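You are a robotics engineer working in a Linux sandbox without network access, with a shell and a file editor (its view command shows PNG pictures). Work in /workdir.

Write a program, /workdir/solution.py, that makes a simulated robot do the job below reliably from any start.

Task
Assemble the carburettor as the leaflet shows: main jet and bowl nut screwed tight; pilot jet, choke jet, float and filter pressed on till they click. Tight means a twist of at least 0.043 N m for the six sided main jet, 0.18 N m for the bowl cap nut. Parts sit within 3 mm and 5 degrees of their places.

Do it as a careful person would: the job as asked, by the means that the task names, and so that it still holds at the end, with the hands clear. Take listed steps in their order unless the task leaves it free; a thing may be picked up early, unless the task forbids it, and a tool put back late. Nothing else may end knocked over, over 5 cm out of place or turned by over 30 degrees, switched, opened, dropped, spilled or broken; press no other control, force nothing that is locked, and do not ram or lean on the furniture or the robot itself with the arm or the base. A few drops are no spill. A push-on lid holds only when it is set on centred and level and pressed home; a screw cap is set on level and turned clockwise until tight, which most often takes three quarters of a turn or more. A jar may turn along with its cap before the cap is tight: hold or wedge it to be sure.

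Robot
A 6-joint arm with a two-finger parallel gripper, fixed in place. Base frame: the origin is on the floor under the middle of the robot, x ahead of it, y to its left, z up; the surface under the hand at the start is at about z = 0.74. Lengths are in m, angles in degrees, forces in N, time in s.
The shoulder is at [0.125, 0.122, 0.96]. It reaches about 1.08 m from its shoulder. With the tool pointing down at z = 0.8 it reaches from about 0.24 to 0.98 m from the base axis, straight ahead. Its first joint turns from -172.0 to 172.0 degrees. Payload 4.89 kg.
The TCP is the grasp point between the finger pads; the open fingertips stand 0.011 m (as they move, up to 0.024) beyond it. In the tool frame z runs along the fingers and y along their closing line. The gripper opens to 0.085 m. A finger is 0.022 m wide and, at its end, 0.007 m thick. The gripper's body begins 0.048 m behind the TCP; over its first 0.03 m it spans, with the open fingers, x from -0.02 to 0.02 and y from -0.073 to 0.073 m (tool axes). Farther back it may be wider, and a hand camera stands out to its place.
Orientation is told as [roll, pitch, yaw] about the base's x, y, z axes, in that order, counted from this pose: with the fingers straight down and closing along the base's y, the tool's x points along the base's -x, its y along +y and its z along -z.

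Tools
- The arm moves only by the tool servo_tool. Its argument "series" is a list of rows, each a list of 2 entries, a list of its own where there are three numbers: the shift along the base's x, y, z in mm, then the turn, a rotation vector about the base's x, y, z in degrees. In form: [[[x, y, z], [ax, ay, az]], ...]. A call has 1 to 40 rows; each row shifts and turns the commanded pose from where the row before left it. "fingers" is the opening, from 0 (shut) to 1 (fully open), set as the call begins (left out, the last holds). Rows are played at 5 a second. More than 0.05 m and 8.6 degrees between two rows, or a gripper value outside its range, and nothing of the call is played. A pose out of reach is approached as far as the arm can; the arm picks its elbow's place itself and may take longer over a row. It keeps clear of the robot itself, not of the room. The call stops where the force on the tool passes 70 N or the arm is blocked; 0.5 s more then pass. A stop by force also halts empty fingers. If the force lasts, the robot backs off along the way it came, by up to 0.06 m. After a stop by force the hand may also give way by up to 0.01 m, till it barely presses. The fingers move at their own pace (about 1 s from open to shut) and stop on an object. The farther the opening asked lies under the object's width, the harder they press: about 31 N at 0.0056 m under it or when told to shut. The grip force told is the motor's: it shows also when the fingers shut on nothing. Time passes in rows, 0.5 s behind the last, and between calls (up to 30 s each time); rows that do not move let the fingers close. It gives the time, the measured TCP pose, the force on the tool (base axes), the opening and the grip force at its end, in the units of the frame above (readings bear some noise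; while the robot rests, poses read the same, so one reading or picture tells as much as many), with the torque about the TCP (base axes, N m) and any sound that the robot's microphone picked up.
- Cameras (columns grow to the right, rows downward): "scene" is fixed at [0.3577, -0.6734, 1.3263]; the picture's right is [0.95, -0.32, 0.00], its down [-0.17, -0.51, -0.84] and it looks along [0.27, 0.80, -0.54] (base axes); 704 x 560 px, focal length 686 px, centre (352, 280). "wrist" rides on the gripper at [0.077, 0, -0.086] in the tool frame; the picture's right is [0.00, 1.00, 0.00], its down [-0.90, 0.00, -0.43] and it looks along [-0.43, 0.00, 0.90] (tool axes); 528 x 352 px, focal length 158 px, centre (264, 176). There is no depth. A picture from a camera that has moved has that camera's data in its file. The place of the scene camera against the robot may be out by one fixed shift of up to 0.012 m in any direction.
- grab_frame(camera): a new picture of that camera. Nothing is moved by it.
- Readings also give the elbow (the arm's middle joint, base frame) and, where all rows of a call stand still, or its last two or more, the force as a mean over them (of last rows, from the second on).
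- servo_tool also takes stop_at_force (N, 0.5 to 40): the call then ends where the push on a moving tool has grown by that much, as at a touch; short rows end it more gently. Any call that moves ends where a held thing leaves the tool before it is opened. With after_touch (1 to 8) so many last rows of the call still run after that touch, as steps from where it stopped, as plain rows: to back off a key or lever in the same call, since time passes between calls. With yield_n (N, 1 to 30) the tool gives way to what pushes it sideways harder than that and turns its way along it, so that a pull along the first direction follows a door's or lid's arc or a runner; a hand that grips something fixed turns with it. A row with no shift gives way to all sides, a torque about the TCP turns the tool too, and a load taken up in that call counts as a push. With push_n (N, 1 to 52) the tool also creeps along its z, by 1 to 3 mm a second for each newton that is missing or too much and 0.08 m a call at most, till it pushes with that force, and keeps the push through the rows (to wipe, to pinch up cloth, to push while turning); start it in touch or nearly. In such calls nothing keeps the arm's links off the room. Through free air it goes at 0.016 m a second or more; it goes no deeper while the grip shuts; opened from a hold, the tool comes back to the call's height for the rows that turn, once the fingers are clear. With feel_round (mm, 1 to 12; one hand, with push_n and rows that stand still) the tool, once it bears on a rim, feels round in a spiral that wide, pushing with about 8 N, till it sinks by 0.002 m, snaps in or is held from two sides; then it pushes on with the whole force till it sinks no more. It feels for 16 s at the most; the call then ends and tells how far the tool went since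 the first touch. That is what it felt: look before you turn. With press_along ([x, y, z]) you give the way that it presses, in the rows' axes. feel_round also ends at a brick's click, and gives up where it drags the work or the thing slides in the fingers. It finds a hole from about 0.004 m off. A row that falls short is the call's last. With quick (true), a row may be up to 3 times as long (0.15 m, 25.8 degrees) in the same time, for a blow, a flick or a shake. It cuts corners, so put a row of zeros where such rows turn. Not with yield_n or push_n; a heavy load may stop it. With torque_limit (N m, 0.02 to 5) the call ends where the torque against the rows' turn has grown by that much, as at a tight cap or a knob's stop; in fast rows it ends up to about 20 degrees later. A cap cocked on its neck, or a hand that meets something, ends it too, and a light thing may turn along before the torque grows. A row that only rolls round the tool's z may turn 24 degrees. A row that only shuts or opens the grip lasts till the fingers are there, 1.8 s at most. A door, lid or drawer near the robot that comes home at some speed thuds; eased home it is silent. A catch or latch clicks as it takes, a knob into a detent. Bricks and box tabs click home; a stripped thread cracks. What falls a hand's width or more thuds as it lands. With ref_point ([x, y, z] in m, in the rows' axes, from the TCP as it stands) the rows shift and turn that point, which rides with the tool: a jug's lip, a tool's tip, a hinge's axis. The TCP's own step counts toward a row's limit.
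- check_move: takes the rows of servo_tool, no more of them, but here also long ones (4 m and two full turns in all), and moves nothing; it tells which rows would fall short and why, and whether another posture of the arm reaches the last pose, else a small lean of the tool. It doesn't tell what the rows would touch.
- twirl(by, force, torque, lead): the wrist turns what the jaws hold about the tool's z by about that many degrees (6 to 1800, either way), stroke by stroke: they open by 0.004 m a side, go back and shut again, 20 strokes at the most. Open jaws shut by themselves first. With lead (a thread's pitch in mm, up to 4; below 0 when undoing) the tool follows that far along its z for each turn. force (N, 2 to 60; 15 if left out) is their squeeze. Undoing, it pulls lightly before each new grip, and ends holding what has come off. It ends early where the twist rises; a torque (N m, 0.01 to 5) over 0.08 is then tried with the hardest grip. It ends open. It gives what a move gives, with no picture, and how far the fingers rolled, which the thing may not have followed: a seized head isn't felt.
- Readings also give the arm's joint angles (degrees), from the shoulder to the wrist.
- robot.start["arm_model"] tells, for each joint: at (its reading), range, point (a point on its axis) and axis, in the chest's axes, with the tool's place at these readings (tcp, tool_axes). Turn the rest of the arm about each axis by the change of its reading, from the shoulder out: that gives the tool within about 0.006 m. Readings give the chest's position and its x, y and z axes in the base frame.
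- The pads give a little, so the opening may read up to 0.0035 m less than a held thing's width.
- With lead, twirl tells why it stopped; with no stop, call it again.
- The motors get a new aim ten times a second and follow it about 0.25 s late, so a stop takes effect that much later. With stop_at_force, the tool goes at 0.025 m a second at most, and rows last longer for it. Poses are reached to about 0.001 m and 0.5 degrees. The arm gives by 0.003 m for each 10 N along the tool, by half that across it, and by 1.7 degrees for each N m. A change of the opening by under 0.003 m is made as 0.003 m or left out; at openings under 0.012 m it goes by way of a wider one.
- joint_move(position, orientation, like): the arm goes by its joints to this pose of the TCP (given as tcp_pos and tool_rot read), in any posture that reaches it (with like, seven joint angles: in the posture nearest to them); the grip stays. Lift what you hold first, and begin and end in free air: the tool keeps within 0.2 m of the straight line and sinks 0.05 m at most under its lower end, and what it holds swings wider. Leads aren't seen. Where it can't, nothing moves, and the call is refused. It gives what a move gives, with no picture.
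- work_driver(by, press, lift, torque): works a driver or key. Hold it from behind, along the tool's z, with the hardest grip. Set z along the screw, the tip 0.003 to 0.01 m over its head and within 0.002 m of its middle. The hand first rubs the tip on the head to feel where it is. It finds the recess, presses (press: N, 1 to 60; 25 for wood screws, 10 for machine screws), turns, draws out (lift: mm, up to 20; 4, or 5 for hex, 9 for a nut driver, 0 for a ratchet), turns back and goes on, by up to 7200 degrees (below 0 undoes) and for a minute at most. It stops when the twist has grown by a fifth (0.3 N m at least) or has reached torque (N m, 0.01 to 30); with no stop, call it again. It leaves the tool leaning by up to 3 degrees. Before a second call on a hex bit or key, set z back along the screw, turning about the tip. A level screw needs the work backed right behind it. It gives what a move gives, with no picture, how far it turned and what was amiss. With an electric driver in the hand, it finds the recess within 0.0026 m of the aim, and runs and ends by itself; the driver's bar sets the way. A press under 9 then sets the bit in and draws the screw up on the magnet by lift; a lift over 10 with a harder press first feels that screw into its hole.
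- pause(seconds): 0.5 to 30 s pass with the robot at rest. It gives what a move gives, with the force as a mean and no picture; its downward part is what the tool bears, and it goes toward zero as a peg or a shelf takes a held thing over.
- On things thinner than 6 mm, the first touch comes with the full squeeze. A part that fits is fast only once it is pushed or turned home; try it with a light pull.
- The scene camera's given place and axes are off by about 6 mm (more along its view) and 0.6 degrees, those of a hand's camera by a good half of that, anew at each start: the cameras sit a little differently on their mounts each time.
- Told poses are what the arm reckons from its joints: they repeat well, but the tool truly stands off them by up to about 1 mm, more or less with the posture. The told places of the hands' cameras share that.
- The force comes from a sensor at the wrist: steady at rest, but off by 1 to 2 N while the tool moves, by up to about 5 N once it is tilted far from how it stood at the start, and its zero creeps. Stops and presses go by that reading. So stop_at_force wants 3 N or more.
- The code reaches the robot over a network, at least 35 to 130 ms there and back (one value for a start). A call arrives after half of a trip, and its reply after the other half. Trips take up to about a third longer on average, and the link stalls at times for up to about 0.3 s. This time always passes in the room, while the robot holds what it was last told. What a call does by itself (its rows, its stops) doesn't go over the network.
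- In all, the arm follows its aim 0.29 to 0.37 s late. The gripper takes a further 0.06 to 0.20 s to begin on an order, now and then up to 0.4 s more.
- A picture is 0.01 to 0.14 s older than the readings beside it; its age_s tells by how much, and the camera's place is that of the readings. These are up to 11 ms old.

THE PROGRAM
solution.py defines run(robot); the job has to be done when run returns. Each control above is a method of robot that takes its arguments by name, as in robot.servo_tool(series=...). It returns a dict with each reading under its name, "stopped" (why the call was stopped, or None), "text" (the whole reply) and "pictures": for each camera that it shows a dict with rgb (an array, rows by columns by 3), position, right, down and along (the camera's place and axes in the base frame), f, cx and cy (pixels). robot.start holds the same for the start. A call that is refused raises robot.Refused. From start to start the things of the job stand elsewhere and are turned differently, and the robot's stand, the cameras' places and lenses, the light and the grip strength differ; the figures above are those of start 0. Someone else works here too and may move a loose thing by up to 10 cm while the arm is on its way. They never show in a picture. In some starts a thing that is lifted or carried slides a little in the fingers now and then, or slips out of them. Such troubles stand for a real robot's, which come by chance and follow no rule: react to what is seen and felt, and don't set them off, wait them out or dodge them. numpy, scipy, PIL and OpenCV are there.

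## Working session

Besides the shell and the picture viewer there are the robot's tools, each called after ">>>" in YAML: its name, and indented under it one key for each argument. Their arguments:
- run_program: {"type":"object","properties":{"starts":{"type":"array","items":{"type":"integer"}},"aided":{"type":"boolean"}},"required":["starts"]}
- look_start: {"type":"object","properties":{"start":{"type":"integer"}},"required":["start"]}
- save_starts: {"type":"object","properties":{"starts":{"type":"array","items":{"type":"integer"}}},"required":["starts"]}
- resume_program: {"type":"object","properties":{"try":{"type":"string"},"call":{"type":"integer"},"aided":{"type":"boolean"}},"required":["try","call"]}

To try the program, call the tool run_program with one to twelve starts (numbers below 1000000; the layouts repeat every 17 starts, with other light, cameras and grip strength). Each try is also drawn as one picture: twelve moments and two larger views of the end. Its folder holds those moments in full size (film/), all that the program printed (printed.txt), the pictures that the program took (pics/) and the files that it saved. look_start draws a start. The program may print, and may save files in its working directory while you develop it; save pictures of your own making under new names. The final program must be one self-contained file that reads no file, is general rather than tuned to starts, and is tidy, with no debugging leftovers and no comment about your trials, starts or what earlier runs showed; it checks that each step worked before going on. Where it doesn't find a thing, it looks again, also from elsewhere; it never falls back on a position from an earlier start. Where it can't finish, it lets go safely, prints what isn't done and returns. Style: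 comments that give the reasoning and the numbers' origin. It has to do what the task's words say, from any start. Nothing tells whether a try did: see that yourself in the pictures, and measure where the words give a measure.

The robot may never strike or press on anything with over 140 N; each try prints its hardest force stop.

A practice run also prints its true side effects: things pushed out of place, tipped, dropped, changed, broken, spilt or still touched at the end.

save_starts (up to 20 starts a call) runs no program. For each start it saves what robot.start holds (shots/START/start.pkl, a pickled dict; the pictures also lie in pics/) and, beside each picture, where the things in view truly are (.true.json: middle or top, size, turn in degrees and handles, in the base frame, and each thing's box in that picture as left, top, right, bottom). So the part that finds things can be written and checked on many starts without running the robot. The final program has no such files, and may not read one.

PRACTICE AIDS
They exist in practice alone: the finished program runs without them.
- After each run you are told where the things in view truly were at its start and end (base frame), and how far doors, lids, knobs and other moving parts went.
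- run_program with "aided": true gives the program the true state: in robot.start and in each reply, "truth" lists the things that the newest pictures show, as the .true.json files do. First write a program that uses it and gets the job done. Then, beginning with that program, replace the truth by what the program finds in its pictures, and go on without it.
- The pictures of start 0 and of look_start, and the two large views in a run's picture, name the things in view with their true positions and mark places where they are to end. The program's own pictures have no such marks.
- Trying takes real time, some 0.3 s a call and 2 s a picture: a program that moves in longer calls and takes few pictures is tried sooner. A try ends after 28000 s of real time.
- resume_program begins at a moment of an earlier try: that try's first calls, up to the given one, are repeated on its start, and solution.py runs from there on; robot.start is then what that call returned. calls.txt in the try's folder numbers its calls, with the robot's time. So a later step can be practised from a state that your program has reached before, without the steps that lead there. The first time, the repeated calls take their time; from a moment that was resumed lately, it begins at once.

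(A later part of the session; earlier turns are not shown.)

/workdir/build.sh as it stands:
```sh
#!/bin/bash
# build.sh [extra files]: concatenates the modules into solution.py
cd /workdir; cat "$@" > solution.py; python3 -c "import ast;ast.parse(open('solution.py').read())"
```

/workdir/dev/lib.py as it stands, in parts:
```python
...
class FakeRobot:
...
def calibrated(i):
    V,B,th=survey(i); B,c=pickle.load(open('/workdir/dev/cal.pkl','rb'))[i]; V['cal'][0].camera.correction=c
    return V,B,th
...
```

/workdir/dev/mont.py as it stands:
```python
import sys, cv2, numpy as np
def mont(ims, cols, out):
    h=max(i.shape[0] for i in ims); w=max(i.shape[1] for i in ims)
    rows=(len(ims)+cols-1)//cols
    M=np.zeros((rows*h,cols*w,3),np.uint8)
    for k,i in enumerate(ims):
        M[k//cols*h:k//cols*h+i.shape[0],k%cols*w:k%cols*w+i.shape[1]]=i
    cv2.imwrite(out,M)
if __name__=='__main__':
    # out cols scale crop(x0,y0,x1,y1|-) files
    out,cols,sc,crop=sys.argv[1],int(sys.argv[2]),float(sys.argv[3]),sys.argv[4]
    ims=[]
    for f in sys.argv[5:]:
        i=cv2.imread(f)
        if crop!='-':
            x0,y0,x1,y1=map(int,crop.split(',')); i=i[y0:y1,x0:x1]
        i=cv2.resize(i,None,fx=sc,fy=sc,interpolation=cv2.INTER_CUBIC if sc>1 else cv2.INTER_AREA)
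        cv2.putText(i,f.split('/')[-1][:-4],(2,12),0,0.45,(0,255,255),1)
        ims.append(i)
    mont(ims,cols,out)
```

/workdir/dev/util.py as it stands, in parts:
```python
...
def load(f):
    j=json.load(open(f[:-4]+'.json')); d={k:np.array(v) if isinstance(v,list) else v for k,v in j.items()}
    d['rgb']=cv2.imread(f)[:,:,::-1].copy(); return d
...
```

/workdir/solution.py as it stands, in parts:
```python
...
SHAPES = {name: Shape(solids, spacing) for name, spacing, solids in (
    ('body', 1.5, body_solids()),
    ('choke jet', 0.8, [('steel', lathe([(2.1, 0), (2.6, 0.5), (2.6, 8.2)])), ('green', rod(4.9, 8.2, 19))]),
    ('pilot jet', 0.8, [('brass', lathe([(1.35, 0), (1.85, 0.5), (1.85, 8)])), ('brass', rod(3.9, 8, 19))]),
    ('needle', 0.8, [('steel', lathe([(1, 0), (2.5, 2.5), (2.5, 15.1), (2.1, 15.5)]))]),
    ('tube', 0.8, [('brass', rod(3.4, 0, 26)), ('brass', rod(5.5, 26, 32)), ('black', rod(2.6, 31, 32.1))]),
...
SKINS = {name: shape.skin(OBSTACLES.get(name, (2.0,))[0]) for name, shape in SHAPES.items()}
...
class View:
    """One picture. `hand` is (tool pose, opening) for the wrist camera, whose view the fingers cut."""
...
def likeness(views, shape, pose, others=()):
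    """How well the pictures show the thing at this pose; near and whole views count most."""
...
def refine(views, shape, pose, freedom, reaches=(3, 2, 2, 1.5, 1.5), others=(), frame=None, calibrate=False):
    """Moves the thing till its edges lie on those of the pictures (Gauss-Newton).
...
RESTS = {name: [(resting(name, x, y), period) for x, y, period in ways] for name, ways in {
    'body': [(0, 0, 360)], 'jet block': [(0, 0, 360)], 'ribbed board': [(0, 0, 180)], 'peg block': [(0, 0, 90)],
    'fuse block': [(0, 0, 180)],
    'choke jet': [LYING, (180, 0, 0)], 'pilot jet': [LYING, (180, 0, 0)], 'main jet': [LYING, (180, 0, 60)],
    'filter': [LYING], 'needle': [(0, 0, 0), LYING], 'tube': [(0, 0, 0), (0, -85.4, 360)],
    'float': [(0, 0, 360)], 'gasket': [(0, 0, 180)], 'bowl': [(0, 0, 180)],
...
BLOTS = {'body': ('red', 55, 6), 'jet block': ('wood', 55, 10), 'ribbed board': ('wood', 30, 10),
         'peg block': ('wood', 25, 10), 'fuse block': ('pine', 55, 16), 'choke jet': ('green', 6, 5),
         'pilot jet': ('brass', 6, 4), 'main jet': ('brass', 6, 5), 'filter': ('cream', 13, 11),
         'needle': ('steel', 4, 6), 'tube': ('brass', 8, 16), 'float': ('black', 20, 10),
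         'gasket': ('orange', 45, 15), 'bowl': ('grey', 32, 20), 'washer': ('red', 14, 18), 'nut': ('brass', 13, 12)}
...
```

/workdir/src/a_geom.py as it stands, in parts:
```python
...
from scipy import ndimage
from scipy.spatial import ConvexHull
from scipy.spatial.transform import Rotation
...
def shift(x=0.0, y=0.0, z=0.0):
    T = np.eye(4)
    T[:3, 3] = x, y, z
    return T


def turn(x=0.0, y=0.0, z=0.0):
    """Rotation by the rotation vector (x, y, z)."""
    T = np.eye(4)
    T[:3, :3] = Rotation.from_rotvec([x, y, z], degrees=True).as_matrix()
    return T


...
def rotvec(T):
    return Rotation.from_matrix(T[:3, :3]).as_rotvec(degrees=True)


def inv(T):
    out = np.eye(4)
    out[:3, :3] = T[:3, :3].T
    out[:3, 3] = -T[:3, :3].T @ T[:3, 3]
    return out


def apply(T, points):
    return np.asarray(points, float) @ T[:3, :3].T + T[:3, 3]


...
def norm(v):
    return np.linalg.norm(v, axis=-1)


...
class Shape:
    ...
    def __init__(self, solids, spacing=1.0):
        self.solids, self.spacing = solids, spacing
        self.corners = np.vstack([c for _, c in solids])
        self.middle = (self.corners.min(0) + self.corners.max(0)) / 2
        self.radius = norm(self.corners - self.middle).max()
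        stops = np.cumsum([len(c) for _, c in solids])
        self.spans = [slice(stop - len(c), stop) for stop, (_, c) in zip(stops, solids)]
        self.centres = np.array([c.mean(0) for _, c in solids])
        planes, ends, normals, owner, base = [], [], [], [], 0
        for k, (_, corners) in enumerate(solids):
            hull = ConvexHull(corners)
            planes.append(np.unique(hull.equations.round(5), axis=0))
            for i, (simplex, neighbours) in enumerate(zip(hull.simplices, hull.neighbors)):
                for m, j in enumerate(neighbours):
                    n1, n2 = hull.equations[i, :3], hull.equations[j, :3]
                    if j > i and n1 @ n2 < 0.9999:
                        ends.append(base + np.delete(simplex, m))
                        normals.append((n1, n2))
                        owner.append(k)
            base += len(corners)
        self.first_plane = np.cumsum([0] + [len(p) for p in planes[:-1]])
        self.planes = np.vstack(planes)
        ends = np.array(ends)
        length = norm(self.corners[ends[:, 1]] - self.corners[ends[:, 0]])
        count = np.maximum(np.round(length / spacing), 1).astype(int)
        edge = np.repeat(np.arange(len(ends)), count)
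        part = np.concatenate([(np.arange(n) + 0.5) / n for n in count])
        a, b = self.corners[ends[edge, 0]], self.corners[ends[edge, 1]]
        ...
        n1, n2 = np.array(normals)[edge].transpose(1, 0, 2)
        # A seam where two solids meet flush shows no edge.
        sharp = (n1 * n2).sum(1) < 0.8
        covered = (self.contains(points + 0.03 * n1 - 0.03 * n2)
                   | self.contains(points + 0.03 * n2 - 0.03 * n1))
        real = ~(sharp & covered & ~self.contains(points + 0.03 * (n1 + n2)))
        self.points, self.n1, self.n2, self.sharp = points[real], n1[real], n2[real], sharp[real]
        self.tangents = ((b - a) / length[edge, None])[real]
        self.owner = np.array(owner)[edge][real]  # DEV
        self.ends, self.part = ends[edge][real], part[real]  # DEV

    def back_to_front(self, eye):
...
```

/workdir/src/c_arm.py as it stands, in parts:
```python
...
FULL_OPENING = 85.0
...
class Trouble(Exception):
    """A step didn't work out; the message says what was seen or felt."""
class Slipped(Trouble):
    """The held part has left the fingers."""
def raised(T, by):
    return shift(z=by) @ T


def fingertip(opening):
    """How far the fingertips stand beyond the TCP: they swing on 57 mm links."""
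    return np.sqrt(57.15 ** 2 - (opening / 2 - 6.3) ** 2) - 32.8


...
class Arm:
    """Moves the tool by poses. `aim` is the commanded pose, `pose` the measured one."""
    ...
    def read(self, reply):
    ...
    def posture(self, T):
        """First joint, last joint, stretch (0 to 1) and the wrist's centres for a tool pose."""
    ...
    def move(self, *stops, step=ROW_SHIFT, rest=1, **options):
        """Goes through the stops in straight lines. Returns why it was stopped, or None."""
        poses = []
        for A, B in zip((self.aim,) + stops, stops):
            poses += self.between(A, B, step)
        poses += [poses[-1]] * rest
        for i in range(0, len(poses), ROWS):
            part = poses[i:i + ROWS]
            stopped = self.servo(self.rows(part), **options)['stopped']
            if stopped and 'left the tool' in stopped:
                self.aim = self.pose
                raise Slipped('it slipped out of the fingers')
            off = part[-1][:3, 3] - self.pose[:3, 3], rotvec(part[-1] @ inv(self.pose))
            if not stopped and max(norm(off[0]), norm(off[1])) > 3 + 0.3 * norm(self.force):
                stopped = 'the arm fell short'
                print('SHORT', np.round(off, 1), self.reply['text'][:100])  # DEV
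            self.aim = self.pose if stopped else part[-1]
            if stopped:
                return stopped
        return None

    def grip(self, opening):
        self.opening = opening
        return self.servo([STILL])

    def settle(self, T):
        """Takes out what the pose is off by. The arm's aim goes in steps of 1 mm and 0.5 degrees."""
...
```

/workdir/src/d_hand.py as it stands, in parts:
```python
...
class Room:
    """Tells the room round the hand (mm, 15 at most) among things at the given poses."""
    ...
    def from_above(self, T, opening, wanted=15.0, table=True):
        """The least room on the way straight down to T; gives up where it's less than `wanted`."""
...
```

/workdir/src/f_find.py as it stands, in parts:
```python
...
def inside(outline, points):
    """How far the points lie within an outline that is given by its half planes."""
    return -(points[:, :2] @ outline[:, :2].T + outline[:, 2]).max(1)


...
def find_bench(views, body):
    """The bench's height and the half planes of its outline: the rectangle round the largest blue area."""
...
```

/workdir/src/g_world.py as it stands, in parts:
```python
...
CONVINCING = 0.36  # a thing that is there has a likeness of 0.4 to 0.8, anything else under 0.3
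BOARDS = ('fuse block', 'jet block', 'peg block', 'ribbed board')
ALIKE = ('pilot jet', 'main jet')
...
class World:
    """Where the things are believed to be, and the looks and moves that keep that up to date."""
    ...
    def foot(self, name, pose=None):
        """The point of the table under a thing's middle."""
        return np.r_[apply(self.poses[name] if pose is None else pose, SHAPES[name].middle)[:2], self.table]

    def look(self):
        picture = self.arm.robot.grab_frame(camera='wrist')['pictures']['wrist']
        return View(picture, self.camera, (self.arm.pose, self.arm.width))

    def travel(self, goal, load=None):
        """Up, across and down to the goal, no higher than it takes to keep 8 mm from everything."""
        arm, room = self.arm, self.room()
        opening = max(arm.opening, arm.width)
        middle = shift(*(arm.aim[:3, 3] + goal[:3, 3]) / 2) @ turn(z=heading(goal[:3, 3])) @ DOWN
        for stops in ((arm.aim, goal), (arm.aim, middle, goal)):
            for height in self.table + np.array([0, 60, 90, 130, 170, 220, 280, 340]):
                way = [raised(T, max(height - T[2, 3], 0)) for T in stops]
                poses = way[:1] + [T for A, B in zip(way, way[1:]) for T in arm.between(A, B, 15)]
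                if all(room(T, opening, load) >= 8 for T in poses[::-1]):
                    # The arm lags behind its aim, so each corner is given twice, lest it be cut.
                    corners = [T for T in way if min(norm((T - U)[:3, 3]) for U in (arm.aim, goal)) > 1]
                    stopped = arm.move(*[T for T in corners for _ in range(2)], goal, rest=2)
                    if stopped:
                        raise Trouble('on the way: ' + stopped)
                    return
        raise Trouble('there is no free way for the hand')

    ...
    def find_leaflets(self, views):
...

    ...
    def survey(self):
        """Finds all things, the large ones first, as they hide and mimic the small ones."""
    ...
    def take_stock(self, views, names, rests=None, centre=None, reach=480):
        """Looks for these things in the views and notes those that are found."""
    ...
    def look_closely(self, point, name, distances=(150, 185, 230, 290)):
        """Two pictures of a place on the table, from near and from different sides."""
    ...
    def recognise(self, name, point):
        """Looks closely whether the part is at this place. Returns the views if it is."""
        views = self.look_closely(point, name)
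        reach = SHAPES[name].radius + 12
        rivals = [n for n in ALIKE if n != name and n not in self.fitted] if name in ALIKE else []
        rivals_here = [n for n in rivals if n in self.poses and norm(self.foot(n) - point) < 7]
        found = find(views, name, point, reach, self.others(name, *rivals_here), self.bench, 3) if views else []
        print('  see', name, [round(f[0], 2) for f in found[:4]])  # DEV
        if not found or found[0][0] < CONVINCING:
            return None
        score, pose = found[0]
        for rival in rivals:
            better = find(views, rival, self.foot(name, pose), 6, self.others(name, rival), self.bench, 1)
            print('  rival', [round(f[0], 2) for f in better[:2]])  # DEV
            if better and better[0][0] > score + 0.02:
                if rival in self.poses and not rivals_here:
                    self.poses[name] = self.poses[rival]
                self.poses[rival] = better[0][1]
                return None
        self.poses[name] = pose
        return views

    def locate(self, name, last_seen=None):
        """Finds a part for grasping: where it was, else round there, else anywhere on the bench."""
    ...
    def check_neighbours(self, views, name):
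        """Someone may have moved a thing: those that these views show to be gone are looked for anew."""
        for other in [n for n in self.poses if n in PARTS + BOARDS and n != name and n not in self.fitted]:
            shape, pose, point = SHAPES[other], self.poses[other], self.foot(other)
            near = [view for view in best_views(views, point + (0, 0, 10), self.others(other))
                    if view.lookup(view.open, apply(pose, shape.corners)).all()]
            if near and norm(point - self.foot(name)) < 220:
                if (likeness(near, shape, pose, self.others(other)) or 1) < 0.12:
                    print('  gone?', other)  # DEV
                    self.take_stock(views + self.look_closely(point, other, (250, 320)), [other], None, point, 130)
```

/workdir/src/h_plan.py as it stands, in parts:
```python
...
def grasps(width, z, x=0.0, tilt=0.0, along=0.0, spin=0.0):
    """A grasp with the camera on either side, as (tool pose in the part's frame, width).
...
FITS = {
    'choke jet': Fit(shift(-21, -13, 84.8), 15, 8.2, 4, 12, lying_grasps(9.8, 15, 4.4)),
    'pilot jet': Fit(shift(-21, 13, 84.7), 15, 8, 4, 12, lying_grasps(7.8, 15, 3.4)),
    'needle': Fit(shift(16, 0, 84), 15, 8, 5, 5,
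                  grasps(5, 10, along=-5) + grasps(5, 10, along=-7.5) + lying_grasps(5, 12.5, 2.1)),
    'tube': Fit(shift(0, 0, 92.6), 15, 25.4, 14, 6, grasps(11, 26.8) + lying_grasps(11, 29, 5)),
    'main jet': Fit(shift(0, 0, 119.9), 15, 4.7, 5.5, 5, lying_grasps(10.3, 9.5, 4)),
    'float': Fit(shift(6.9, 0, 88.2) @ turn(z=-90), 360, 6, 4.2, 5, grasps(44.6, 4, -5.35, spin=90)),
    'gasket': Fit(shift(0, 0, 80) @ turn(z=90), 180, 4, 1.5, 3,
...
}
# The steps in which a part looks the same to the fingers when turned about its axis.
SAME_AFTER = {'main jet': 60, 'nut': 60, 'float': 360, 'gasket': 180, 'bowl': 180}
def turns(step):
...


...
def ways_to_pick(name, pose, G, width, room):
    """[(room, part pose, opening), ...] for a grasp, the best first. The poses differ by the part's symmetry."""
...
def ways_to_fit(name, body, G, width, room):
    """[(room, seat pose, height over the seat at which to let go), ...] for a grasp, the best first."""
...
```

```bash
cd /workdir && for r in 010 011 012 013 014 015 016 024; do echo "== $r"; cut -c1-190 runs/${r}_start0/printed.txt | grep -v '^best' | sed -e "s/'stopped': 'stopped in row/'row/" -e 's/the force on the tool chan[ge]*/F/' -e 's/T\[[^]]*\]//' -e 's/  */ /g' | head -24; done; ls runs/024_start0
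```

```text
== 010
pre t8 w17.9 g0 F[-0.3 -0.5 -1. ] d[ 9.4 -0.2 -0.1] r[ 0.1 0.1 -0.4] {'mean force': [0.01, -0.42, -0.96]}
down t9 w17.9 g0 F[-0.4 0.2 -0.9] d[-0.4 -0.2 -0.2] r[ 0.1 0.1 -0.4] 
grip t10 w8.2 g31 F[-0.1 0.1 -1.2] d[-0.5 -0.8 0.9] r[ 0.1 -0.1 0.1] {'mean force': [-0.13, 0.21, -1.16]}
lift t12 w8.2 g31 F[-0.7 0. -1.7] 
over t18 w8.2 g30 F[ 0.4 0. -0.7] d[ 1.3 -0.2 4.5] r[ 0. 0. -0.1] {'mean force': [0.49, 0.03, -0.85]}
in t20 w8.2 g31 F[ 0.5 0. -0.9] d[ 1. 0.1 -0.6] r[ 0. 0. -0.1] {'stopped': "stopped in row 2: Fd by as much as was asked; the com
in t22 w8.2 g31 F[-0.8 0.7 11.6] d[-0. 0.2 -6.8] r[ 0. 0.8 -0.1] 
time: 21.5
tcp_pos: [0.6581, -0.0212, 0.8516]
tool_rot: [-0.1, -45.7, -14.7]
contact_force: [-0.8, 0.7, 11.6]
ft_torque: [-0.09, -0.25, 0.01]
gripper_width: 0.0082
grasp_force: 30.8
joint angles: [-15
open t24 w13.7 g0 F[ 0.5 0.1 -0.2] d[ 0. 0.2 -6.4] r[ 0. 0.9 -0.1] {'mean force': [0.26, 0.2, -0.05]}
== 011
pilot G t11 w8.2 g31 F[-0.5 0.3 -0.8] d[-0.2 -0.2 -0.1] r[ 0.4 -0. -0. ] {'mean force': [-0.26, 0.28, -0.9]}
over t22 w8.2 g30 F[ 0.2 0.4 -0.8] d[-0.3 -0.8 3.1] r[-0.1 0.2 0. ] {'mean force': [0.3, 0.4, -0.58]}
in t23 w8.2 g31 F[ 0.9 0. -1.1] d[-0.3 -0.4 -0.6] r[-0.1 0.2 0. ] {'stopped': "stopped in row 2: Fd by as much as was asked; the com
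feel t41 w8.2 g31 F[11.9 8.1 5.9] d[-0.4 0.6 -8.6] r[-0.6 3.5 0.7] {'mean force': [0.93, 0.04, 6.29], 'the tool went since the first touch': [-0.0016, -0.001, -
 time: 40.8
tcp_pos: [0.6568, -0.0218, 0.8476]
tool_rot: [0.9, -48.5, -14.8]
contact_force: [11.9, 8.1, 5.9]
mean force: [0.93, 0.04, 6.29]
ft_torque: [0.06, -0.29, 0.29]
gripper_width: 0.0082
grasp_force: 31.2
joint angles: [-15.8, 33.8, 0.0, 132.0, 214.3, 88.4, -0.6]
elbow: [0.2889, -0.058, 1.313]

touch t52 w0.0 g25 F[ 0.2 -1.1 0.2] d[ 0.4 -0.1 -1.5] r[-0.4 -0.1 0.1] {'stopped': "stopped in row 2: Fd by as much as was asked; the com
push10 t54 w0.0 g21 F[-2.3 -0.3 10.7] d[ 0.1 0. -1.1] r[-0.5 -0.2 0.1] {'mean force': [-1.78, -0.48, 9.59]}
push15 t57 w0.0 g22 F[-3.8 0.7 15.3] d[ 0.1 0.1 -0.2] r[-0.5 -0.2 0.1] {'mean force': [-3.38, 0.36, 13.92], 'heard': 'snap'}
push20 t59 w0.0 g21 F[-4.4 0.7 20. ] d[ 0.1 0.2 -0.2] r[-0.5 -0.3 0.1] {'mean force': [-4.6, 0.8, 19.24]}
push25 t61 w0.0 g21 F[-3.5 0.5 24.1] d[ 0.1 0.2 -0.1] r[-0.5 -0.5 0.1] {'mean force': [-4.92, 0.73, 24.45]}
choke G t72 w10.1 g31 F[-0.3 -0.6 -0.8] d[0.3 0.3 0.1] r[-0.1 -0.2 0. ] {'mean force': [-0.27, -0.62, -0.67]}
lay t81 w10.1 g31 F[ 0. -0.7 -0.6] d[148. -1.3 -1. ] r[ 3.4 0.1 -0.5] 
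choke G t99 w10.1 g31 F[ 0.3 -0.1 0.2] d[ 0.3 0.5 -0.2] r[-0.2 0.3 -0.1] {'mean force': [0.28, -0.08, -0.23]}
over t109 w9.7 g31 F[ 1.9 -0.4 -0.3] d[ 0. -0.9 2.6] r[-0.3 -0.1 0.1] {'mean force': [1.88, -0.2, -0.43]}
== 012
needleG t138 w4.7 g28 F[-0.3 -0.4 -0.5] d[-0.2 0.7 -0.4] r[ 0.4 0.1 -0. ] 
over t145 w4.7 g28 F[-0.4 -0.4 -0.6] d[-0.2 0.5 8.7] r[ 0. 0.4 -0.3] 
in t146 w4.7 g28 F[ 0.1 -1.3 1.8] d[ 0.2 0.2 -0.4] r[-0.1 0.3 -0.2] 
open t148 w10.1 g0 F[-0.5 0.1 3.3] 
tubeG t158 w10.9 g31 F[-0.7 -0.6 -0.3] d[ 0.5 -0.5 0.5] r[-0.2 -0.2 -0.1] 
over t164 w10.9 g31 F[-0.3 -1.1 -0.9] d[ 0.4 0.1 30.3] r[ 0. 0.1 -0. ] 
in t166 w10.9 g31 F[-1.1 -0.7 3.4] d[ 0.2 -0.3 0.6] r[-0.1 0.2 -0. ] 
open t168 w18.7 g0 F[-0.5 -0.7 0.4] 
main jG t177 w10.5 g31 F[ 0.2 -0.2 -0.2] d[ 0.1 -0.4 0.1] r[ 0.2 -0. 0.1] 
over t184 w10.5 g31 F[ 0.7 0. -0.5] d[-0.3 0.3 8.6] r[-0.1 0.1 -0.2] 
in t186 w10.5 g30 F[ 1.3 -0.1 0.6] d[-0.3 0.1 4.3] r[-0.1 0.2 -0.2] {'row 2: F'}
open t187 w16.8 g0 F[1. 0. 0.] 
== 013
at t200 w16.8 g0 F[-0.3 -0.7 -0.2] d[ 0.9 -0.3 -0. ] r[-0.2 0.3 -0.2] 
twirl t220 w16.0 g0 F[-0.6 -0.8 -0.2] d[-0.5 -0.2 -0.8] r[ 0.2 -0. 179.9] {'fingers rolled': 360.0, 'strokes': 3}
twirl t248 w16.0 g0 F[-0.3 -0.8 -0.6] d[ 0.2 -0.3 -1.7] r[ -0.3 -0.2 179.9] {'fingers rolled': 360.0, 'strokes': 3}
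twirl t276 w16.4 g0 F[-0.4 -1.1 0. ] d[-0.2 -0.3 -2.2] r[ -0.3 0.5 180. ] {'fingers rolled': 360.0, 'strokes': 3}
time: 276.1
tcp_pos: [0.6997, -0.0397, 0.8909]
tool_rot: [0.3, 0.2, -169.9]
contact_force: [-0.4, -1.1, 0.0]
mean force: [-0.57, -1.03, -0.12]
ft_torque: [0.16, -0.04, 0.0]
gripper_width: 0.0164
grasp_force: 0.1
joint angles: [-15.6, 26.9, 0.0, 94.9, 122.2, 90.2, 154.4]
elbow: [0.2471, -0.0448, 1.3389]
chest position: [0.0, 0.0001, 0.96]
chest axes: [[1.0, 0.0, 0.0], [0.0, 1.0, 0.0], [0.0, 0.0, 1.0]]
fingers rolled: 360.0
strokes: 3
== 014
twirl t297 w16.0 g0 F[-0.4 -0.7 -0.3] d[ 0.1 -0.3 -2.4] r[ 0.4 -0.2 -21.2] {'stopped': 'the twist at the wrist rose to the torque ask', 'fingers rolled': 19.0, 'str
[([0.7, -0.04, 0.867], -103.0)]
time: 296.9
tcp_pos: [0.7001, -0.04, 0.8907]
tool_rot: [0.4, -0.1, -11.1]
contact_force: [-0.4, -0.7, -0.3]
mean force: [-0.4, -0.65, -0.28]
ft_torque: [0.08, -0.04, 0.0]
gripper_width: 0.016
grasp_force: 0.1
joint angles: [-15.8, 27.0, 0.0, 94.7, 121.8, 89.6, -4.7]
elbow: [0.2478, -0.046, 1.3391]
chest position: [0.0, 0.0001, 0.96]
chest axes: [[1.0, 0.0, 0.0], [0.0, 1.0, 0.0], [0.0, 0.0, 1.0]]
fingers rolled: 19.0
strokes: 2
stopped: the twist at the wrist rose to the torque asked for
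== 015
twirl t309 w14.8 g0 F[-0.2 -0.8 -0.2] d[ 0.1 -0.2 -2.5] r[ 0.4 -0.2 -26.9] {'stopped': 'the twist at the wrist rose to the torque ask', 'fingers rolled': 1.0, 'stro
[([0.7, -0.04, 0.867], -108.0)]
twirl t322 w14.8 g0 F[ 0.1 -0.1 -0.3] d[-0. -0.2 -2.5] r[ 0.4 -0.2 -32.6] {'stopped': 'the twist at the wrist rose to the torque ask', 'fingers rolled': 1.0, 'stro
[([0.7, -0.04, 0.867], -110.0)]
[(-134, -16, np.float64(6.0), np.float64(9.5)), (46, 164, np.float64(6.0), np.float64(9.5))]
floatG t332 w46.0 g31 F[ 0. -0.7 -0.1] d[-0.1 -0. -0.3] r[ 0.1 -0.3 0.3] 
over t340 w46.0 g31 F[-0.1 -0.7 -0.5] d[ 0.3 0.2 33.8] r[0.1 0.2 0.3] 
in t342 w46.0 g31 F[ 0.3 -0.5 1.4] d[0.2 0.4 3.6] r[ 0.3 0.2 -0.2] {'row 2: F'}
push10 t344 w46.0 g31 F[-2.2 0. 10.5] d[0.4 1.1 3. ] r[ 0.6 0.1 -0.1] 
push15 t346 w46.0 g31 F[ 0. -0.1 12.2] d[-0. 0.8 1.8] r[ 0.5 0.1 -0.1] {'heard': 'snap'}
SHORT [[ 0.3 -0.1 6.3]
 [ 0. -0.1 0.1]] time: 349.4
tcp_pos: [0.7065, -0.0394, 0.8878]
tool_rot: [0.0, -0.1, -180.0]
contact_force: [-0.3, -1.0, -1.2]
ft_torque: [0.14, -0.03, -0.01]
gripper_width: 0.0562
grasp_force: 0.1
joint angles: [-15.4, 28.1, 0.0, 93.4, 121.4, 90.0, 164.6]
elbow: [0.2551, -0.046, 1.3351]
joints allow a turn about t
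== 016
[(-13, -16, np.float64(-0.4), np.float64(4.1)), (167, 164, np.float64(-0.4), np.float64(4.1))]
gasketG t360 w0.0 g9 F[-2. -2.5 10.8] d[-0.4 0.7 8.3] r[ 0.1 -0.1 -0.2] {'row 1: the held thing left the too'}
SHORT [[-1.1 -0.1 -4.8]
 [ 0.2 0.1 0.2]] time: 360.9
tcp_pos: [0.6395, -0.2543, 0.816]
tool_rot: [-0.1, -0.2, -23.4]
contact_force: [0.2, -0.6, -0.6]
ft_torque: [0.08, 0.04, -0.02]
gripper_width: 0.0
grasp_force: 25.1
joint angles: [-35.9, 32.2, 0.0, 99.8, 132.1, 90.1, -12.5]
elbow: [0.2469, -0.1272, 1.3199]
joints allow a turn about the t
over t367 w0.0 g25 F[ 0.1 -1.1 -0.1] d[-0.5 -0.5 59.3] r[-0. 0.1 0.4] 
in t368 w0.0 g21 F[ 0. -0.5 0.4] d[-0.6 -0.6 51.7] r[-0. 0.1 0.4] {'row 1: F'}
open t370 w67.9 g0 F[ 0.2 -0.7 -0.6] 
[(-114, -16, np.float64(14.5), np.float64(10.2)), (66, 164, np.float64(14.5), np.float64(10.2))]
bowlG t382 w58.1 g31 F[-0.7 -1. -0.8] d[ 0.4 -0.1 0.3] r[-0.1 0.1 0. ] 
over t389 w58.1 g30 F[ 0.1 -0.9 -1.2] d[-0.4 0.1 59. ] r[-0. 0.1 0.1] 
in t392 w58.1 g30 F[ 0.2 -0.7 -0.7] d[-0.1 -0.3 -0.8] r[-0. 0.1 0.1] 
open t394 w66.3 g0 F[ 0.1 -0.6 -0.1] 
[(-4, -16, np.float64(5.8), np.float64(-1.0)), (-94, -106, np.float64(-0.2), np.float64(-1.0)), (176, 164, -99.0, np.float64(-1.0)), (86, 74, np.float64(-0.2), np.float64(-1.0))]
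washerG t402 w24.2 g30 F[ 0.1 -0.9 -0.3] d[-0.4 0.1 0. ] r[-0.1 -0.1 0.2] 
over t407 w24.2 g30 F[ 0. -0.7 -0.8] d[-0.3 0.3 25.6] r[-0.1 -0.1 0.1] 
== 024
washerG t412 w24.2 g17 F[-0.2 -0.5 0.1] d[0.1 0.9 0.2] r[ 0. 0. -0.4] 
over t416 w24.2 g17 F[ 0. -0.4 -0.3] d[ 0.1 0.6 26.2] r[ 0.3 -0.1 -0. ] 
in t419 w24.2 g17 F[-1. -0.4 3. ] d[ 0.6 0.2 -0.3] r[-0.1 0.1 -0. ] 
open t420 w32.0 g0 F[ 0.2 -1.3 1.3] 
nutG t431 w21.8 g31 F[-0.1 -1.3 0.3] d[-0. 0.5 -0.1] r[ 0.2 0.1 -0.1] 
over t440 w21.8 g31 F[ 0.1 -0.6 -0.8] d[-0.8 -0.4 24.8] r[-0.1 -0. 0.1] 
in t442 w21.8 g31 F[ 0.7 -0.9 0.6] d[-0.4 -0.1 3.3] r[0. 0. 0.1] {'row 2: F'}
twirl t507 w34.3 g0 F[-0.1 -0.3 -0.3] d[-0.4 -0.3 0.5] r[ -0.4 -0.6 -169.5] {'fingers rolled': 1070.0, 'strokes': 7}
twirl t529 w34.3 g0 F[ 0.3 -0.7 -0.3] d[-0.8 -0.1 0.8] r[-0.2 0.2 -9.4] {'stopped': 'the twist at the wrist rose to the torque ask', 'fingers rolled': 8.0, 'strokes': 
calls.txt
film
film.png
pics
printed.txt
solution.py
```

```bash
cd /workdir && cat > src/i_job.py <<'EOF'


# ---------------------------------------------------------------------------
# The job.
# ---------------------------------------------------------------------------

TOUCH = 4.0    # N; the least push that stands clear of the force sensor's errors

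# Offsets (mm) at which a part is offered to its seat, till it goes in.
OFFSETS = [(0, 0)] + [(r * np.cos(a), r * np.sin(a)) for r, n in ((1.1, 6), (2.2, 10))
                      for a in np.arange(n) * 2 * np.pi / n]


class Job:
    def __init__(self, robot):
        self.arm = Arm(robot)
        self.world = World(self.arm)
        self.held = None       # (name, tool pose in the part's frame, width)
        self.last_seen = None  # where the part in work left the fingers

    # -- Handling ------------------------------------------------------------

    def carry(self, goal):
        name, G, _ = self.held
        self.world.travel(goal, apply(inv(G), SHAPES[name].corners))
        self.check_grip()

    def check_grip(self):
        if self.arm.reply['grasp_force'] < 0.6 or self.arm.width < self.held[2] - 3:
            raise Slipped('it slipped out of the fingers')

    def close_on(self, name, width):
        """Shuts the fingers: hard on what bears it, as lightly as they can on the gasket."""
        arm = self.arm
        if name == 'gasket':
            # The squeeze grows by 6 N a millimetre, and a paper-thin frame breaks under 9 N. The
            # fingers ignore steps under 3 mm, so each trial begins from a wider opening.
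            for opening in np.arange(width + 0.5, width - 2.5, -0.25):
                arm.grip(width + 6)
                if arm.grip(opening)['grasp_force'] >= 1.5:
                    break
        else:
            # Half the squeeze is enough for the washer, which the full one can flip on edge.
            arm.grip(width - 3 if name == 'washer' else 0)
        log('grip', name, arm.width, arm.reply['grasp_force'])  # DEV
        return arm.reply['grasp_force'] >= 1.5 and abs(arm.width - width) < 1 + 0.12 * width

    def pick(self, name, views, G, width, pose, opening):
        arm, world, shape = self.arm, self.world, SHAPES[name]
        arm.opening = opening
        world.travel(raised(pose @ G, CLEAR))
        # A last look, as someone may have moved the part meanwhile.
        view, others = world.look(), world.others(name)
        score = likeness([view], shape, pose, others)
        log('last look', name, score, world.told(name))  # DEV
        if score is not None and score < 0.15:
            raise Trouble('it was moved')
        pose = refine(views + [view], shape, pose, (1, 1, 0, 0, 0, 2), (1, 0, 0), others)
        T = pose @ G
        arm.settle(raised(T, CLEAR))
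        arm.lower(T[2, 3] + 6, TOUCH, 5)
        if not arm.reply['stopped']:
            arm.settle(raised(T, 6))
            arm.lower(T[2, 3], TOUCH, 2)
        log('at part', inv(G) @ inv(pose) @ arm.pose, arm.reply['stopped'])  # DEV
        if arm.pose[2, 3] - T[2, 3] > 2:
            raise Trouble('the fingers met something above it')
        if not self.close_on(name, width):
            arm.grip(opening)
            raise Trouble('the fingers did not close on it')
        # The fingers centre and square the part, but leave it where it was along the pads.
        slide = (inv(arm.pose) @ pose @ G)[:3, 3]
        self.held = name, G @ shift(-slide[0], 0, -slide[2]), width
        del world.poses[name]
        arm.aim = arm.pose
        arm.move(raised(arm.aim, 20), step=8)
        self.check_grip()

    def let_go(self, spare):
        self.arm.grip(min(self.held[2] + spare, FULL_OPENING))
        self.held = None
        self.arm.move(raised(self.arm.aim, 25), step=10)

    def lay_down(self, pose):
        name, G, _ = self.held
        T = pose @ G
        self.carry(raised(T, CLEAR))
        self.arm.lower(T[2, 3] + 8, TOUCH, 5) or self.arm.lower(T[2, 3] - 4, 3, 1.5)
        log('laid', name, self.arm.pose[2, 3] - T[2, 3])  # DEV
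        self.let_go(8)
        self.world.poses[name] = pose

    def places(self, name, G, width, near):
        """Poses on free bench in which a part that is held so can be laid, the roomiest first."""
        room = self.world.room(name)
        for spot in self.world.free_spots(name, near):
            for rest, period in RESTS[name]:
                for yaw in range(0, max(period, 1), 30):
                    ways = ways_to_pick(name, shift(*spot) @ turn(z=yaw) @ rest, G, width, room)
                    if ways and ways[0][0] > 2.5:
                        yield ways[0][1]

    def take(self, name):
        """Picks the part up so that it can go to its seat, laying it elsewhere first if need be.

        Returns the seat's pose in the body's frame, and the height over it at which to let go.
        """
        world = self.world
        for _ in range(3):
            views = world.locate(name, self.last_seen)
            self.last_seen, pose = None, world.poses[name]
            planner = Planner(name, world.body, world.room(name))
            plan = planner.direct(pose)
            log('plan', name, pose, plan and (round(plan[0], 1), plan[1]))  # DEV
            if plan is None or plan[0] < Planner.EASY:
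                detour = next(((pick, place) for pick in planner.picks(pose)
                               for place in self.places(name, *pick[:2], world.foot(name))
                               if (planner.direct(place) or [-9])[0] > (plan[0] + 0.7 if plan else -9)), None)
                if detour:
                    log('detour', detour[1])  # DEV
                    self.pick(name, views, *detour[0])
                    self.lay_down(detour[1])
                    continue
            if plan is None:
                break
            _, _, pick, seat, height = plan
            self.pick(name, views, *pick)
            return inv(world.body) @ seat, height
        raise Trouble('the hand has no room to take it')

    # -- Fitting -------------------------------------------------------------

    def offer(self, name, seat, height):
        """Brings the held part into its seat, as deep as it goes under a light push."""
        arm, world, fit = self.arm, self.world, FITS[name]
        G = self.held[1]
        self.carry(raised(world.body @ seat @ G, fit.entry + 4))
        # The arm's told poses are off by up to 1 mm, with its posture: so the body is seen anew from here.
        view, part = world.look(), arm.pose @ inv(G)
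        body = refine([view], SHAPES['body'], world.body, (1, 1, 0.3, 0, 0, 0.2), (1, 0, 0),
                      world.others('body') + [(SHAPES[name], part)])
        seen = refine([view], SHAPES[name], part, (2, 0, 2, 0, 4, 0), (3, 2, 1, 0), world.others(), arm.pose)  # DEV
        log('hover', name, 'body', inv(world.body) @ body, 'hand', inv(arm.pose) @ seen @ inv(part) @ arm.pose, likeness([view], SHAPES[name], part, world.others()), likeness([view], SHAPES[name], seen, world.others()), world.told(name, part))  # DEV
        T = body @ seat @ G
        for offset in OFFSETS:
            arm.settle(shift(*offset, fit.entry + 2) @ T)
            arm.lower(T[2, 3] + height + 8, fit.push, 4) if fit.entry > 10 else None
            if not arm.reply['stopped']:
                arm.lower(T[2, 3] + height - 0.5, fit.push, 1.5)
            self.check_grip()
            depth = arm.pose[2, 3] - T[2, 3]
            log('offer', name, np.round(offset, 1), inv(body @ seat) @ arm.pose @ inv(G), arm.force, arm.reply['stopped'])  # DEV
            if depth < fit.inside:
                return body @ seat
            arm.move(raised(arm.aim, min(fit.entry + 2 - depth, 60)), step=8)
        raise Trouble('it does not go into its place')

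    def push_till_click(self, lowest, clicks):
        """Pushes straight down, harder each time: a push fit takes 6 to 30 N."""
        for force in (18, 26, 34):
            if self.arm.clicks == clicks:
                self.arm.lower(lowest - force / 3 - 2, force, 1)
                log('push', force, self.arm.pose[2, 3] - lowest, self.arm.clicks - clicks)  # DEV
        if self.arm.clicks == clicks:
            raise Trouble('it did not click')

    def feel_top(self, name, seat):
        """Touches the part's top with the shut fingertips. Returns how much higher it stands than it should."""
        arm, room = self.arm, self.world.room(name)
        top = SHAPES[name].corners[:, 2].max()
        T = max((seat @ grasps(0, top, along=along, spin=spin)[0][0]
                 for along in (0, -5, 5) for spin in range(0, 360, 15)),
                key=lambda T: min(room.from_above(T, 0, -1), 2) - 0.1 * norm((T - seat)[:2, 3])
                - 0.003 * abs(arm.posture(T)[1] - arm.posture(arm.aim)[1]))
        self.world.travel(raised(T, 25))
        arm.grip(0)
        arm.settle(raised(T, 8))
        arm.lower(T[2, 3] - 4, TOUCH, 1.5)
        log('feel', name, arm.pose[2, 3] - T[2, 3], arm.reply['stopped'])  # DEV
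        return arm.pose[2, 3] - T[2, 3]

    def screw(self, name, seat):
        """Turns the part clockwise by its flats till the twist has twice in a row reached its mark."""
        arm, room = self.arm, self.world.room(name)
        flats, tips, start, squeeze, torque, lead = THREADS[name]
        if self.held is None:
            T = max((raised(seat @ S @ grasps(flats, tips, spin=90)[0][0], start) for S in turns(60)),
                    key=lambda T: min(room(T, flats + 8), 1) - 0.01 * abs(arm.posture(T)[1] + 30))
            arm.opening = flats + 8
            self.world.travel(raised(T, 20))
            arm.settle(raised(T, 10))
            if arm.lower(T[2, 3], TOUCH, 2):
                raise Trouble('the fingers do not fit round it')
        self.held, tight = None, 0
        for _ in range(8):
            reply = arm.read(arm.robot.twirl(by=480, force=squeeze, torque=torque, lead=lead))
            arm.aim, arm.opening = arm.pose, arm.width
            log('twirl', name, (inv(seat) @ arm.pose)[:3, 3] - (0, 0, fingertip(flats) + tips), reply.get('fingers rolled'), reply['stopped'])  # DEV
            stopped = 'rose to the torque' in (reply['stopped'] or '')
            tight = tight + 1 if stopped and (tight == 0 or reply['fingers rolled'] < 30) else int(stopped)
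            if tight == 2:
                break
        arm.move(raised(arm.aim, 25), step=10)
        if tight < 2:
            raise Trouble('it does not come tight')

    def inspect(self, name, seat):
        """Looks whether the part lies in its seat. Returns how far off it is at worst."""
        world, shape = self.world, SHAPES[name]
        world.poses[name] = seat
        views = world.look_closely(apply(seat, shape.middle) - (0, 0, BLOTS[name][2]), name)
        others = world.others(name)
        del world.poses[name]
        pose = refine(views, shape, seat, (2, 2, 2, 3, 3, 3 * (FITS[name].turn > 15)), (3, 2, 1, 0), others)
        score = likeness(views, shape, pose, others) or 0
        log('inspect', name, score, inv(seat) @ pose, world.told(name, seat))  # DEV
        return norm(apply(pose, shape.corners) - apply(seat, shape.corners)).max() if score > 0.25 else np.inf

    def install(self, name):
        arm, world, fit = self.arm, self.world, FITS[name]
        seat, height = self.take(name)
        clicks = arm.clicks
        seat = self.offer(name, seat, height)
        if name in ('float', 'filter'):
            self.push_till_click((seat @ self.held[1])[2, 3], clicks)
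        if name != 'nut' or self.held[1][2, 2] > -0.99:
            self.let_go(5)
        if name in THREADS:
            self.screw(name, seat)
        if name in ('gasket', 'bowl', 'washer'):
            off = self.inspect(name, seat)
        elif name in ('float', 'filter'):
            off = 0
            self.inspect(name, seat)  # DEV
        else:
            off = self.feel_top(name, seat)
            if name in ('choke jet', 'pilot jet') and off > -2:
                self.push_till_click(arm.pose[2, 3] - off, clicks)
                off = 0
            arm.move(raised(arm.aim, 25), step=10)
        log('done', name, off)  # DEV
        world.poses[name] = seat
        world.fitted.add(name)

    def recover(self, trouble):
        """Gets the hand empty and clear after a mishap."""
        arm = self.arm
        arm.aim = arm.pose
        if self.held and not isinstance(trouble, Slipped):
            try:
                name, G, width = self.held
                arm.move(raised(arm.aim, 20), step=8)
                self.lay_down(next(self.places(name, G, width, arm.pose[:3, 3])))
            except Slipped:
                pass
        if self.held:
            name, G, width = self.held
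            self.last_seen = self.world.foot(name, arm.pose @ inv(G))
            self.held = None
        arm.move(raised(arm.aim, 30), step=10)

    def assemble(self):
        self.world.survey()
        log('survey', {n: self.world.foot(n)[:2].round().tolist() for n in self.world.poses})  # DEV
        for name in PARTS:
            self.last_seen = None
            for attempt in range(8):
                try:
                    self.install(name)
                    break
                except Trouble as trouble:
                    print(f'{name}: {trouble}')
                    log('TROUBLE', name, trouble)  # DEV
                    self.recover(trouble)
            else:
                return


def run(robot):
    job = Job(robot)
    DEV['job'] = job  # DEV
    try:
        job.assemble()
    except Trouble as trouble:
        print(trouble)
    job.arm.move(raised(job.arm.aim, 80), step=20)
    left = [name for name in PARTS if name not in job.world.fitted]
    print('Not fitted: ' + ', '.join(left) if left else 'The carburettor is assembled.')
EOF
cat > src/j_dev.py <<'EOF'


DEV = {}  # DEV
TRUE_NAMES = {'needle': 'float needle', 'tube': 'emulsion tube', 'gasket': 'bowl gasket', 'bowl': 'drilled float bowl', 'washer': 'fibre washer', 'main jet': 'six sided main jet', 'float': 'twin float', 'nut': 'bowl cap nut', 'filter': 'fuel filter'}  # DEV
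def _show(a):  # DEV
    if isinstance(a, np.ndarray) and a.shape == (4, 4): return '<%s|%s>' % (_show(a[:3, 3]), _show(rotvec(a)))  # DEV
    if isinstance(a, np.ndarray): return ','.join('%.1f' % x for x in a.ravel())  # DEV
    if isinstance(a, (float, np.floating)): return '%.2f' % a  # DEV
    if isinstance(a, str) and a.startswith('stopped in'): return a.split(':')[1][:22]  # DEV
    return str(a)  # DEV
def log(*a):  # DEV
    if 'job' in DEV: open('log.txt', 'a').write('%4.0f p%d ' % (DEV['job'].arm.reply['time'], DEV.get('pics', 0)) + ' '.join(map(_show, a)) + '\n')  # DEV
def _told(self, name, pose=None):  # DEV
    pose = self.poses[name] if pose is None else pose  # DEV
    tr = DEV.get('truth') or []  # DEV
    for t in tr['things'] if isinstance(tr, dict) else tr:  # DEV
        if t['name'] == TRUE_NAMES.get(name, name): return 'TRUE ' + _show(np.array(t['centre']) * 1000 - apply(pose, SHAPES[name].middle)) + ' tilt %s' % t['tilt']  # DEV
    return ''  # DEV
World.told = _told  # DEV
def _look(self):  # DEV
    import pickle  # DEV
    r = self.arm.robot.grab_frame(camera='wrist'); DEV['truth'] = r.get('truth'); DEV['pics'] = DEV.get('pics', 0) + 1  # DEV
    job = DEV['job']; p = dict(r['pictures']['wrist']); p['rgb'] = cv2.imencode('.png', np.asarray(p['rgb']))[1]  # DEV
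    pickle.dump(dict(pic=p, hand=(self.arm.pose, self.arm.width), held=job.held, poses=self.poses, fitted=self.fitted, corr=self.camera.correction, bench=self.bench, truth=r.get('truth')), open('looks.pkl', 'ab'))  # DEV
    return View(r['pictures']['wrist'], self.camera, (self.arm.pose, self.arm.width))  # DEV
World.look = _look  # DEV
EOF
python3 - <<'EOF'
import re
p='/workdir/src/c_arm.py'; s=open(p).read()
s=s.replace('''    def grip(self, opening):''','''    def lower(self, z, force, step):
        """Goes straight down to the height z in steps of that length, or till it pushes with that force."""
        return self.move(raised(self.aim, z - self.aim[2, 3]), step=step, stop_at_force=force)

    def grip(self, opening):''')
s=s.replace("print('SHORT', np.round(off, 1), self.reply['text'][:100])  # DEV","log('SHORT', *off, self.force, self.reply['text'][:60].replace('\\n', ' '))  # DEV")
open(p,'w').write(s)
p='/workdir/src/g_world.py'; s=open(p).read()
s=s.replace("print('  see',","log('  see',").replace("print('  rival',","log('  rival',").replace("print('  gone?',","log('  gone?',").replace("round(f[0], 2)","round(float(f[0]), 2)")
s=s.replace("BOARDS = (","CLEAR = 40.0       # the hand passes over all loose things, of which the tallest is the tube (32 mm)\nBOARDS = (")
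s=s.replace("        arm, room = self.arm, self.room()\n        opening = max","        arm, room = self.arm, Room(self.arm, self.table + CLEAR - 12, self.poses)\n        opening = max")
s=s.replace("so each corner is given twice, lest it be cut","so it rests for two rows at each corner, lest that be cut").replace("for T in corners for _ in range(2)","for T in corners for _ in range(3)")
s=s.replace('''    def look(self):''','''    def free_spots(self, name, near):
        """Points of the bench round the body with room for a part, the roomiest and nearest first."""
        x, y = np.mgrid[-200:61:20, -320:321:20]
        spots = apply(self.body, np.c_[x.ravel(), y.ravel(), np.zeros(x.size)])
        clutter = np.vstack([apply(T, SKINS[n])[:, :2] for n, T in self.poses.items() if n != name])
        gap = np.minimum(cKDTree(clutter).query(spots[:, :2])[0], inside(self.bench[1], spots) - 25)
        gap -= SHAPES[name].radius
        merit, found = np.minimum(gap, 50) - 0.04 * norm(spots - near), []
        for k in np.argsort(-merit):
            if gap[k] > 8 and all(norm(spots[k] - spot) > 45 for spot in found):
                found.append(spots[k])
        return found[:6]

    def look(self):''')
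open(p,'w').write(s)
p='/workdir/src/a_geom.py'; s=open(p).read()
s=s.replace("import ConvexHull","import ConvexHull, cKDTree")
s=s.replace("        self.owner = np.array(owner)[edge][real]  # DEV\n        self.ends, self.part = ends[edge][real], part[real]  # DEV\n","").replace("planes, ends, normals, owner, base = [], [], [], [], 0\n        for k, (_, corners) in enumerate(solids):","planes, ends, normals, base = [], [], [], 0\n        for _, corners in solids:").replace("                        owner.append(k)\n","")
open(p,'w').write(s)
p='/workdir/src/h_plan.py'; s=open(p).read()
s=s.replace("grasps(44.6, 4","grasps(46, 4")
s=s.replace("# The steps in which a part looks","""# Width across the flats, height of the fingertips over the part's lower end, how much higher it stands
# when it's put on, the squeeze (N), the twist (N m: 1.4 times the least that is asked) and the pitch.
THREADS = {'main jet': (9, 6.3, 2.6, 20, 0.06, 0.8), 'nut': (22, 6, 3.3, 25, 0.25, 1.0)}
# The steps in which a part looks""")
s+='''

class Planner:
    """Chooses among a part's grasps by the room that the hand has where it lies and at its seat."""

    EASY = 1.0   # mm of room that are worth no detour

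    def __init__(self, name, body, room):
        self.name, self.body, self.room = name, body, room
        self.fittings = {}

    def picks(self, pose):
        """(grasp, width, part pose, opening) for each grasp that has room, the roomiest first."""
        ways = [(way, G, width) for G, width in FITS[self.name].grasps
                for way in ways_to_pick(self.name, pose, G, width, self.room)[:1] if way[0] > 0]
        return [(G, width, *way[1:]) for way, G, width in sorted(ways, key=lambda w: -w[0][0])]

    def direct(self, pose):
        """(room, grasp's number, pick, seat, height to let go) for the best way from the pose to the seat, or None."""
        plans = []
        for k, (G, width) in enumerate(FITS[self.name].grasps):
            picks = ways_to_pick(self.name, pose, G, width, self.room)
            if picks and picks[0][0] > 0:
                if k not in self.fittings:
                    self.fittings[k] = ways_to_fit(self.name, self.body, G, width, self.room)
                for room, seat, height in self.fittings[k][:1]:
                    # At the seat all is known to half a millimetre, and a graze only ends the push early.
                    if room > -1.5:
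                        plans.append((min(picks[0][0], room + 2), k, (G, width, *picks[0][1:]), seat, height))
            if plans and plans[-1][0] > 2.5:
                break
        return max(plans, key=lambda plan: plan[0] - 0.05 * plan[1], default=None)
'''
open(p,'w').write(s)
EOF
./build.sh src/[a-j]_*.py && wc solution.py
cat > dev/t14.py <<'EOF'
# offline: survey stock-taking + planning on the saved surveys
from lib import *
def log(*a): pass
for i in map(int,sys.argv[1:]):
    V,B,th=calibrated(i); a=Arm(FakeRobot(i)); w=World(a); w.poses={'body':B}; w.table=B[2,3]
    t=time.time(); wide=V['low']; close=V['over'][:1]+V['cal']
    w.find_leaflets(wide+close[:1]); w.bench=find_bench(wide+close[:1],B)
    w.take_stock(wide+close,('fuse block', 'jet block', 'bowl', 'peg block', 'gasket', 'ribbed board','float', 'filter', 'washer', 'nut', 'choke jet', 'tube', *ALIKE, 'needle'),1)
    s='%2d %.0fs'%(i,time.time()-t)
    for n in PARTS+BOARDS:
        if n not in w.poses: s+=' MISS:'+n
        elif n in th and norm(w.foot(n)[:2]-np.array(th[n]['centre'][:2])*1000)>4: s+=' OFF:%s %.0f'%(n,norm(w.foot(n)[:2]-np.array(th[n]['centre'][:2])*1000))
    if 'jet block' in w.poses and 'washer' in w.poses and apply(inv(w.poses['jet block']), w.foot('washer'))[0] < 0: w.poses['jet block']=w.poses['jet block']@turn(z=180)
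    pickle.dump((w.poses,w.bench),open(f'/workdir/dev/stock{i}.pkl','wb'))
    print(s,flush=True)
EOF
cd dev && (python3 t14.py 0 1 2 3 4 5 6 7 8 > /tmp/a.txt 2>&1 & python3 t14.py 9 10 11 12 13 14 15 16 > /tmp/b.txt 2>&1; wait; cat /tmp/a.txt /tmp/b.txt)
```

```text
 1635 10621 83542 solution.py
 0 71s
 1 67s
 2 72s
 3 68s
 4 68s
 5 49s
 6 58s MISS:ribbed board
 7 73s
 8 26s
 9 70s
10 80s
11 67s
12 61s
13 68s
14 57s OFF:needle 303 MISS:ribbed board
15 65s
16 64s OFF:jet block 4
```

```bash
cd /workdir && wc -l src/*; cat > dev/t15.py <<'EOF'
# offline: planning on the saved stock
from lib import *
def log(*a): pass
for i in map(int,sys.argv[1:]):
    j=Job(FakeRobot(i)); w=j.world; w.poses,w.bench=pickle.load(open(f'/workdir/dev/stock{i}.pkl','rb')); w.table=w.body[2,3]
    s='%2d'%i; t=time.time()
    for name in PARTS:
        pose=w.poses[name]; pl=Planner(name,w.body,w.room(name)); plan=pl.direct(pose)
        s+=' %s:%s'%(name[:3],'%.1f/%d'%plan[:2] if plan else '-')
        if plan is None or plan[0]<Planner.EASY:
            det=next(((pick,place) for pick in pl.picks(pose) for place in j.places(name,*pick[:2],w.foot(name)) if (pl.direct(place) or [-9])[0]>(plan[0]+.7 if plan else -9)),None)
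            s+='>%.1f'%pl.direct(det[1])[0] if det else '>NONE(%d)'%len(pl.picks(pose))
        w.poses[name]=w.body@FITS[name].seat
    print(s,'%.0fs'%(time.time()-t),flush=True)
EOF
cd dev && (timeout 500 python3 t15.py 0 1 2 3 4 5 6 7 8 > /tmp/a.txt 2>&1 & timeout 500 python3 t15.py 9 10 11 12 13 14 15 16 > /tmp/b.txt 2>&1; wait; cat /tmp/a.txt /tmp/b.txt)
```

```text
  174 src/a_geom.py
   81 src/b_models.py
  137 src/c_arm.py
   80 src/d_hand.py
  301 src/e_vision.py
  162 src/f_find.py
  248 src/g_world.py
  138 src/h_plan.py
  288 src/i_job.py
   26 src/j_dev.py
 1635 total
 0 cho:->3.9 pil:4.0/5 nee:1.0/0 tub:3.7/0 mai:3.6/0 flo:4.1/0 gas:4.3/0 bow:4.3/0 was:4.5/2 nut:4.5/0 fil:->2.9 20s
 1 cho:->3.8 pil:->3.1 nee:1.0/0>NONE(6) tub:3.7/0 mai:3.3/1 flo:->4.2 gas:4.3/0 bow:4.3/0 was:4.5/2 nut:4.5/0 fil:4.3/1 145s
 2 cho:3.4/0 pil:3.4/0 nee:1.0/0>NONE(6) tub:3.7/0 mai:3.6/0 flo:4.1/0 gas:4.2/0 bow:4.4/0 was:4.5/2 nut:4.4/0 fil:->4.4 156s
 3 cho:3.5/9 pil:4.0/1 nee:1.0/0 tub:3.7/0 mai:->3.6 flo:4.0/0 gas:4.3/0 bow:4.5/0 was:4.5/2 nut:4.4/0 fil:->NONE(0) 23s
 4 cho:3.8/0 pil:3.8/4 nee:1.0/0>NONE(6) tub:3.7/0 mai:3.7/0 flo:4.4/0 gas:4.4/0 bow:4.5/0 was:4.4/2 nut:4.4/0 fil:4.4/0 127s
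 5 cho:3.3/0 pil:3.4/0 nee:1.0/0 tub:3.7/0 mai:->NONE(0) flo:4.5/0 gas:4.3/0 bow:4.4/0 was:4.5/2 nut:4.5/0 fil:4.5/1 17s
 9 cho:3.9/0 pil:3.4/0 nee:1.0/0 tub:3.7/0 mai:3.7/0 flo:->4.3 gas:4.4/0 bow:4.4/0 was:4.5/2 nut:4.4/0 fil:4.1/0 15s
10 cho:->3.4 pil:->NONE(0) nee:1.0/0>NONE(6) tub:3.7/0 mai:3.7/0 flo:4.3/0 gas:4.3/0 bow:4.4/0 was:4.5/2 nut:4.5/0 fil:4.4/5 125s
11 cho:3.8/0 pil:3.4/0 nee:1.0/0>NONE(6) tub:3.7/0 mai:3.6/0 flo:4.3/0 gas:4.4/0 bow:4.5/0 was:4.5/2 nut:4.4/0 fil:4.2/0 137s
12 cho:3.4/9 pil:3.4/0 nee:1.0/0>NONE(6) tub:3.7/0 mai:3.5/0 flo:4.3/0 gas:4.3/0 bow:4.4/0 was:4.5/2 nut:4.5/0 fil:4.4/0 126s
```

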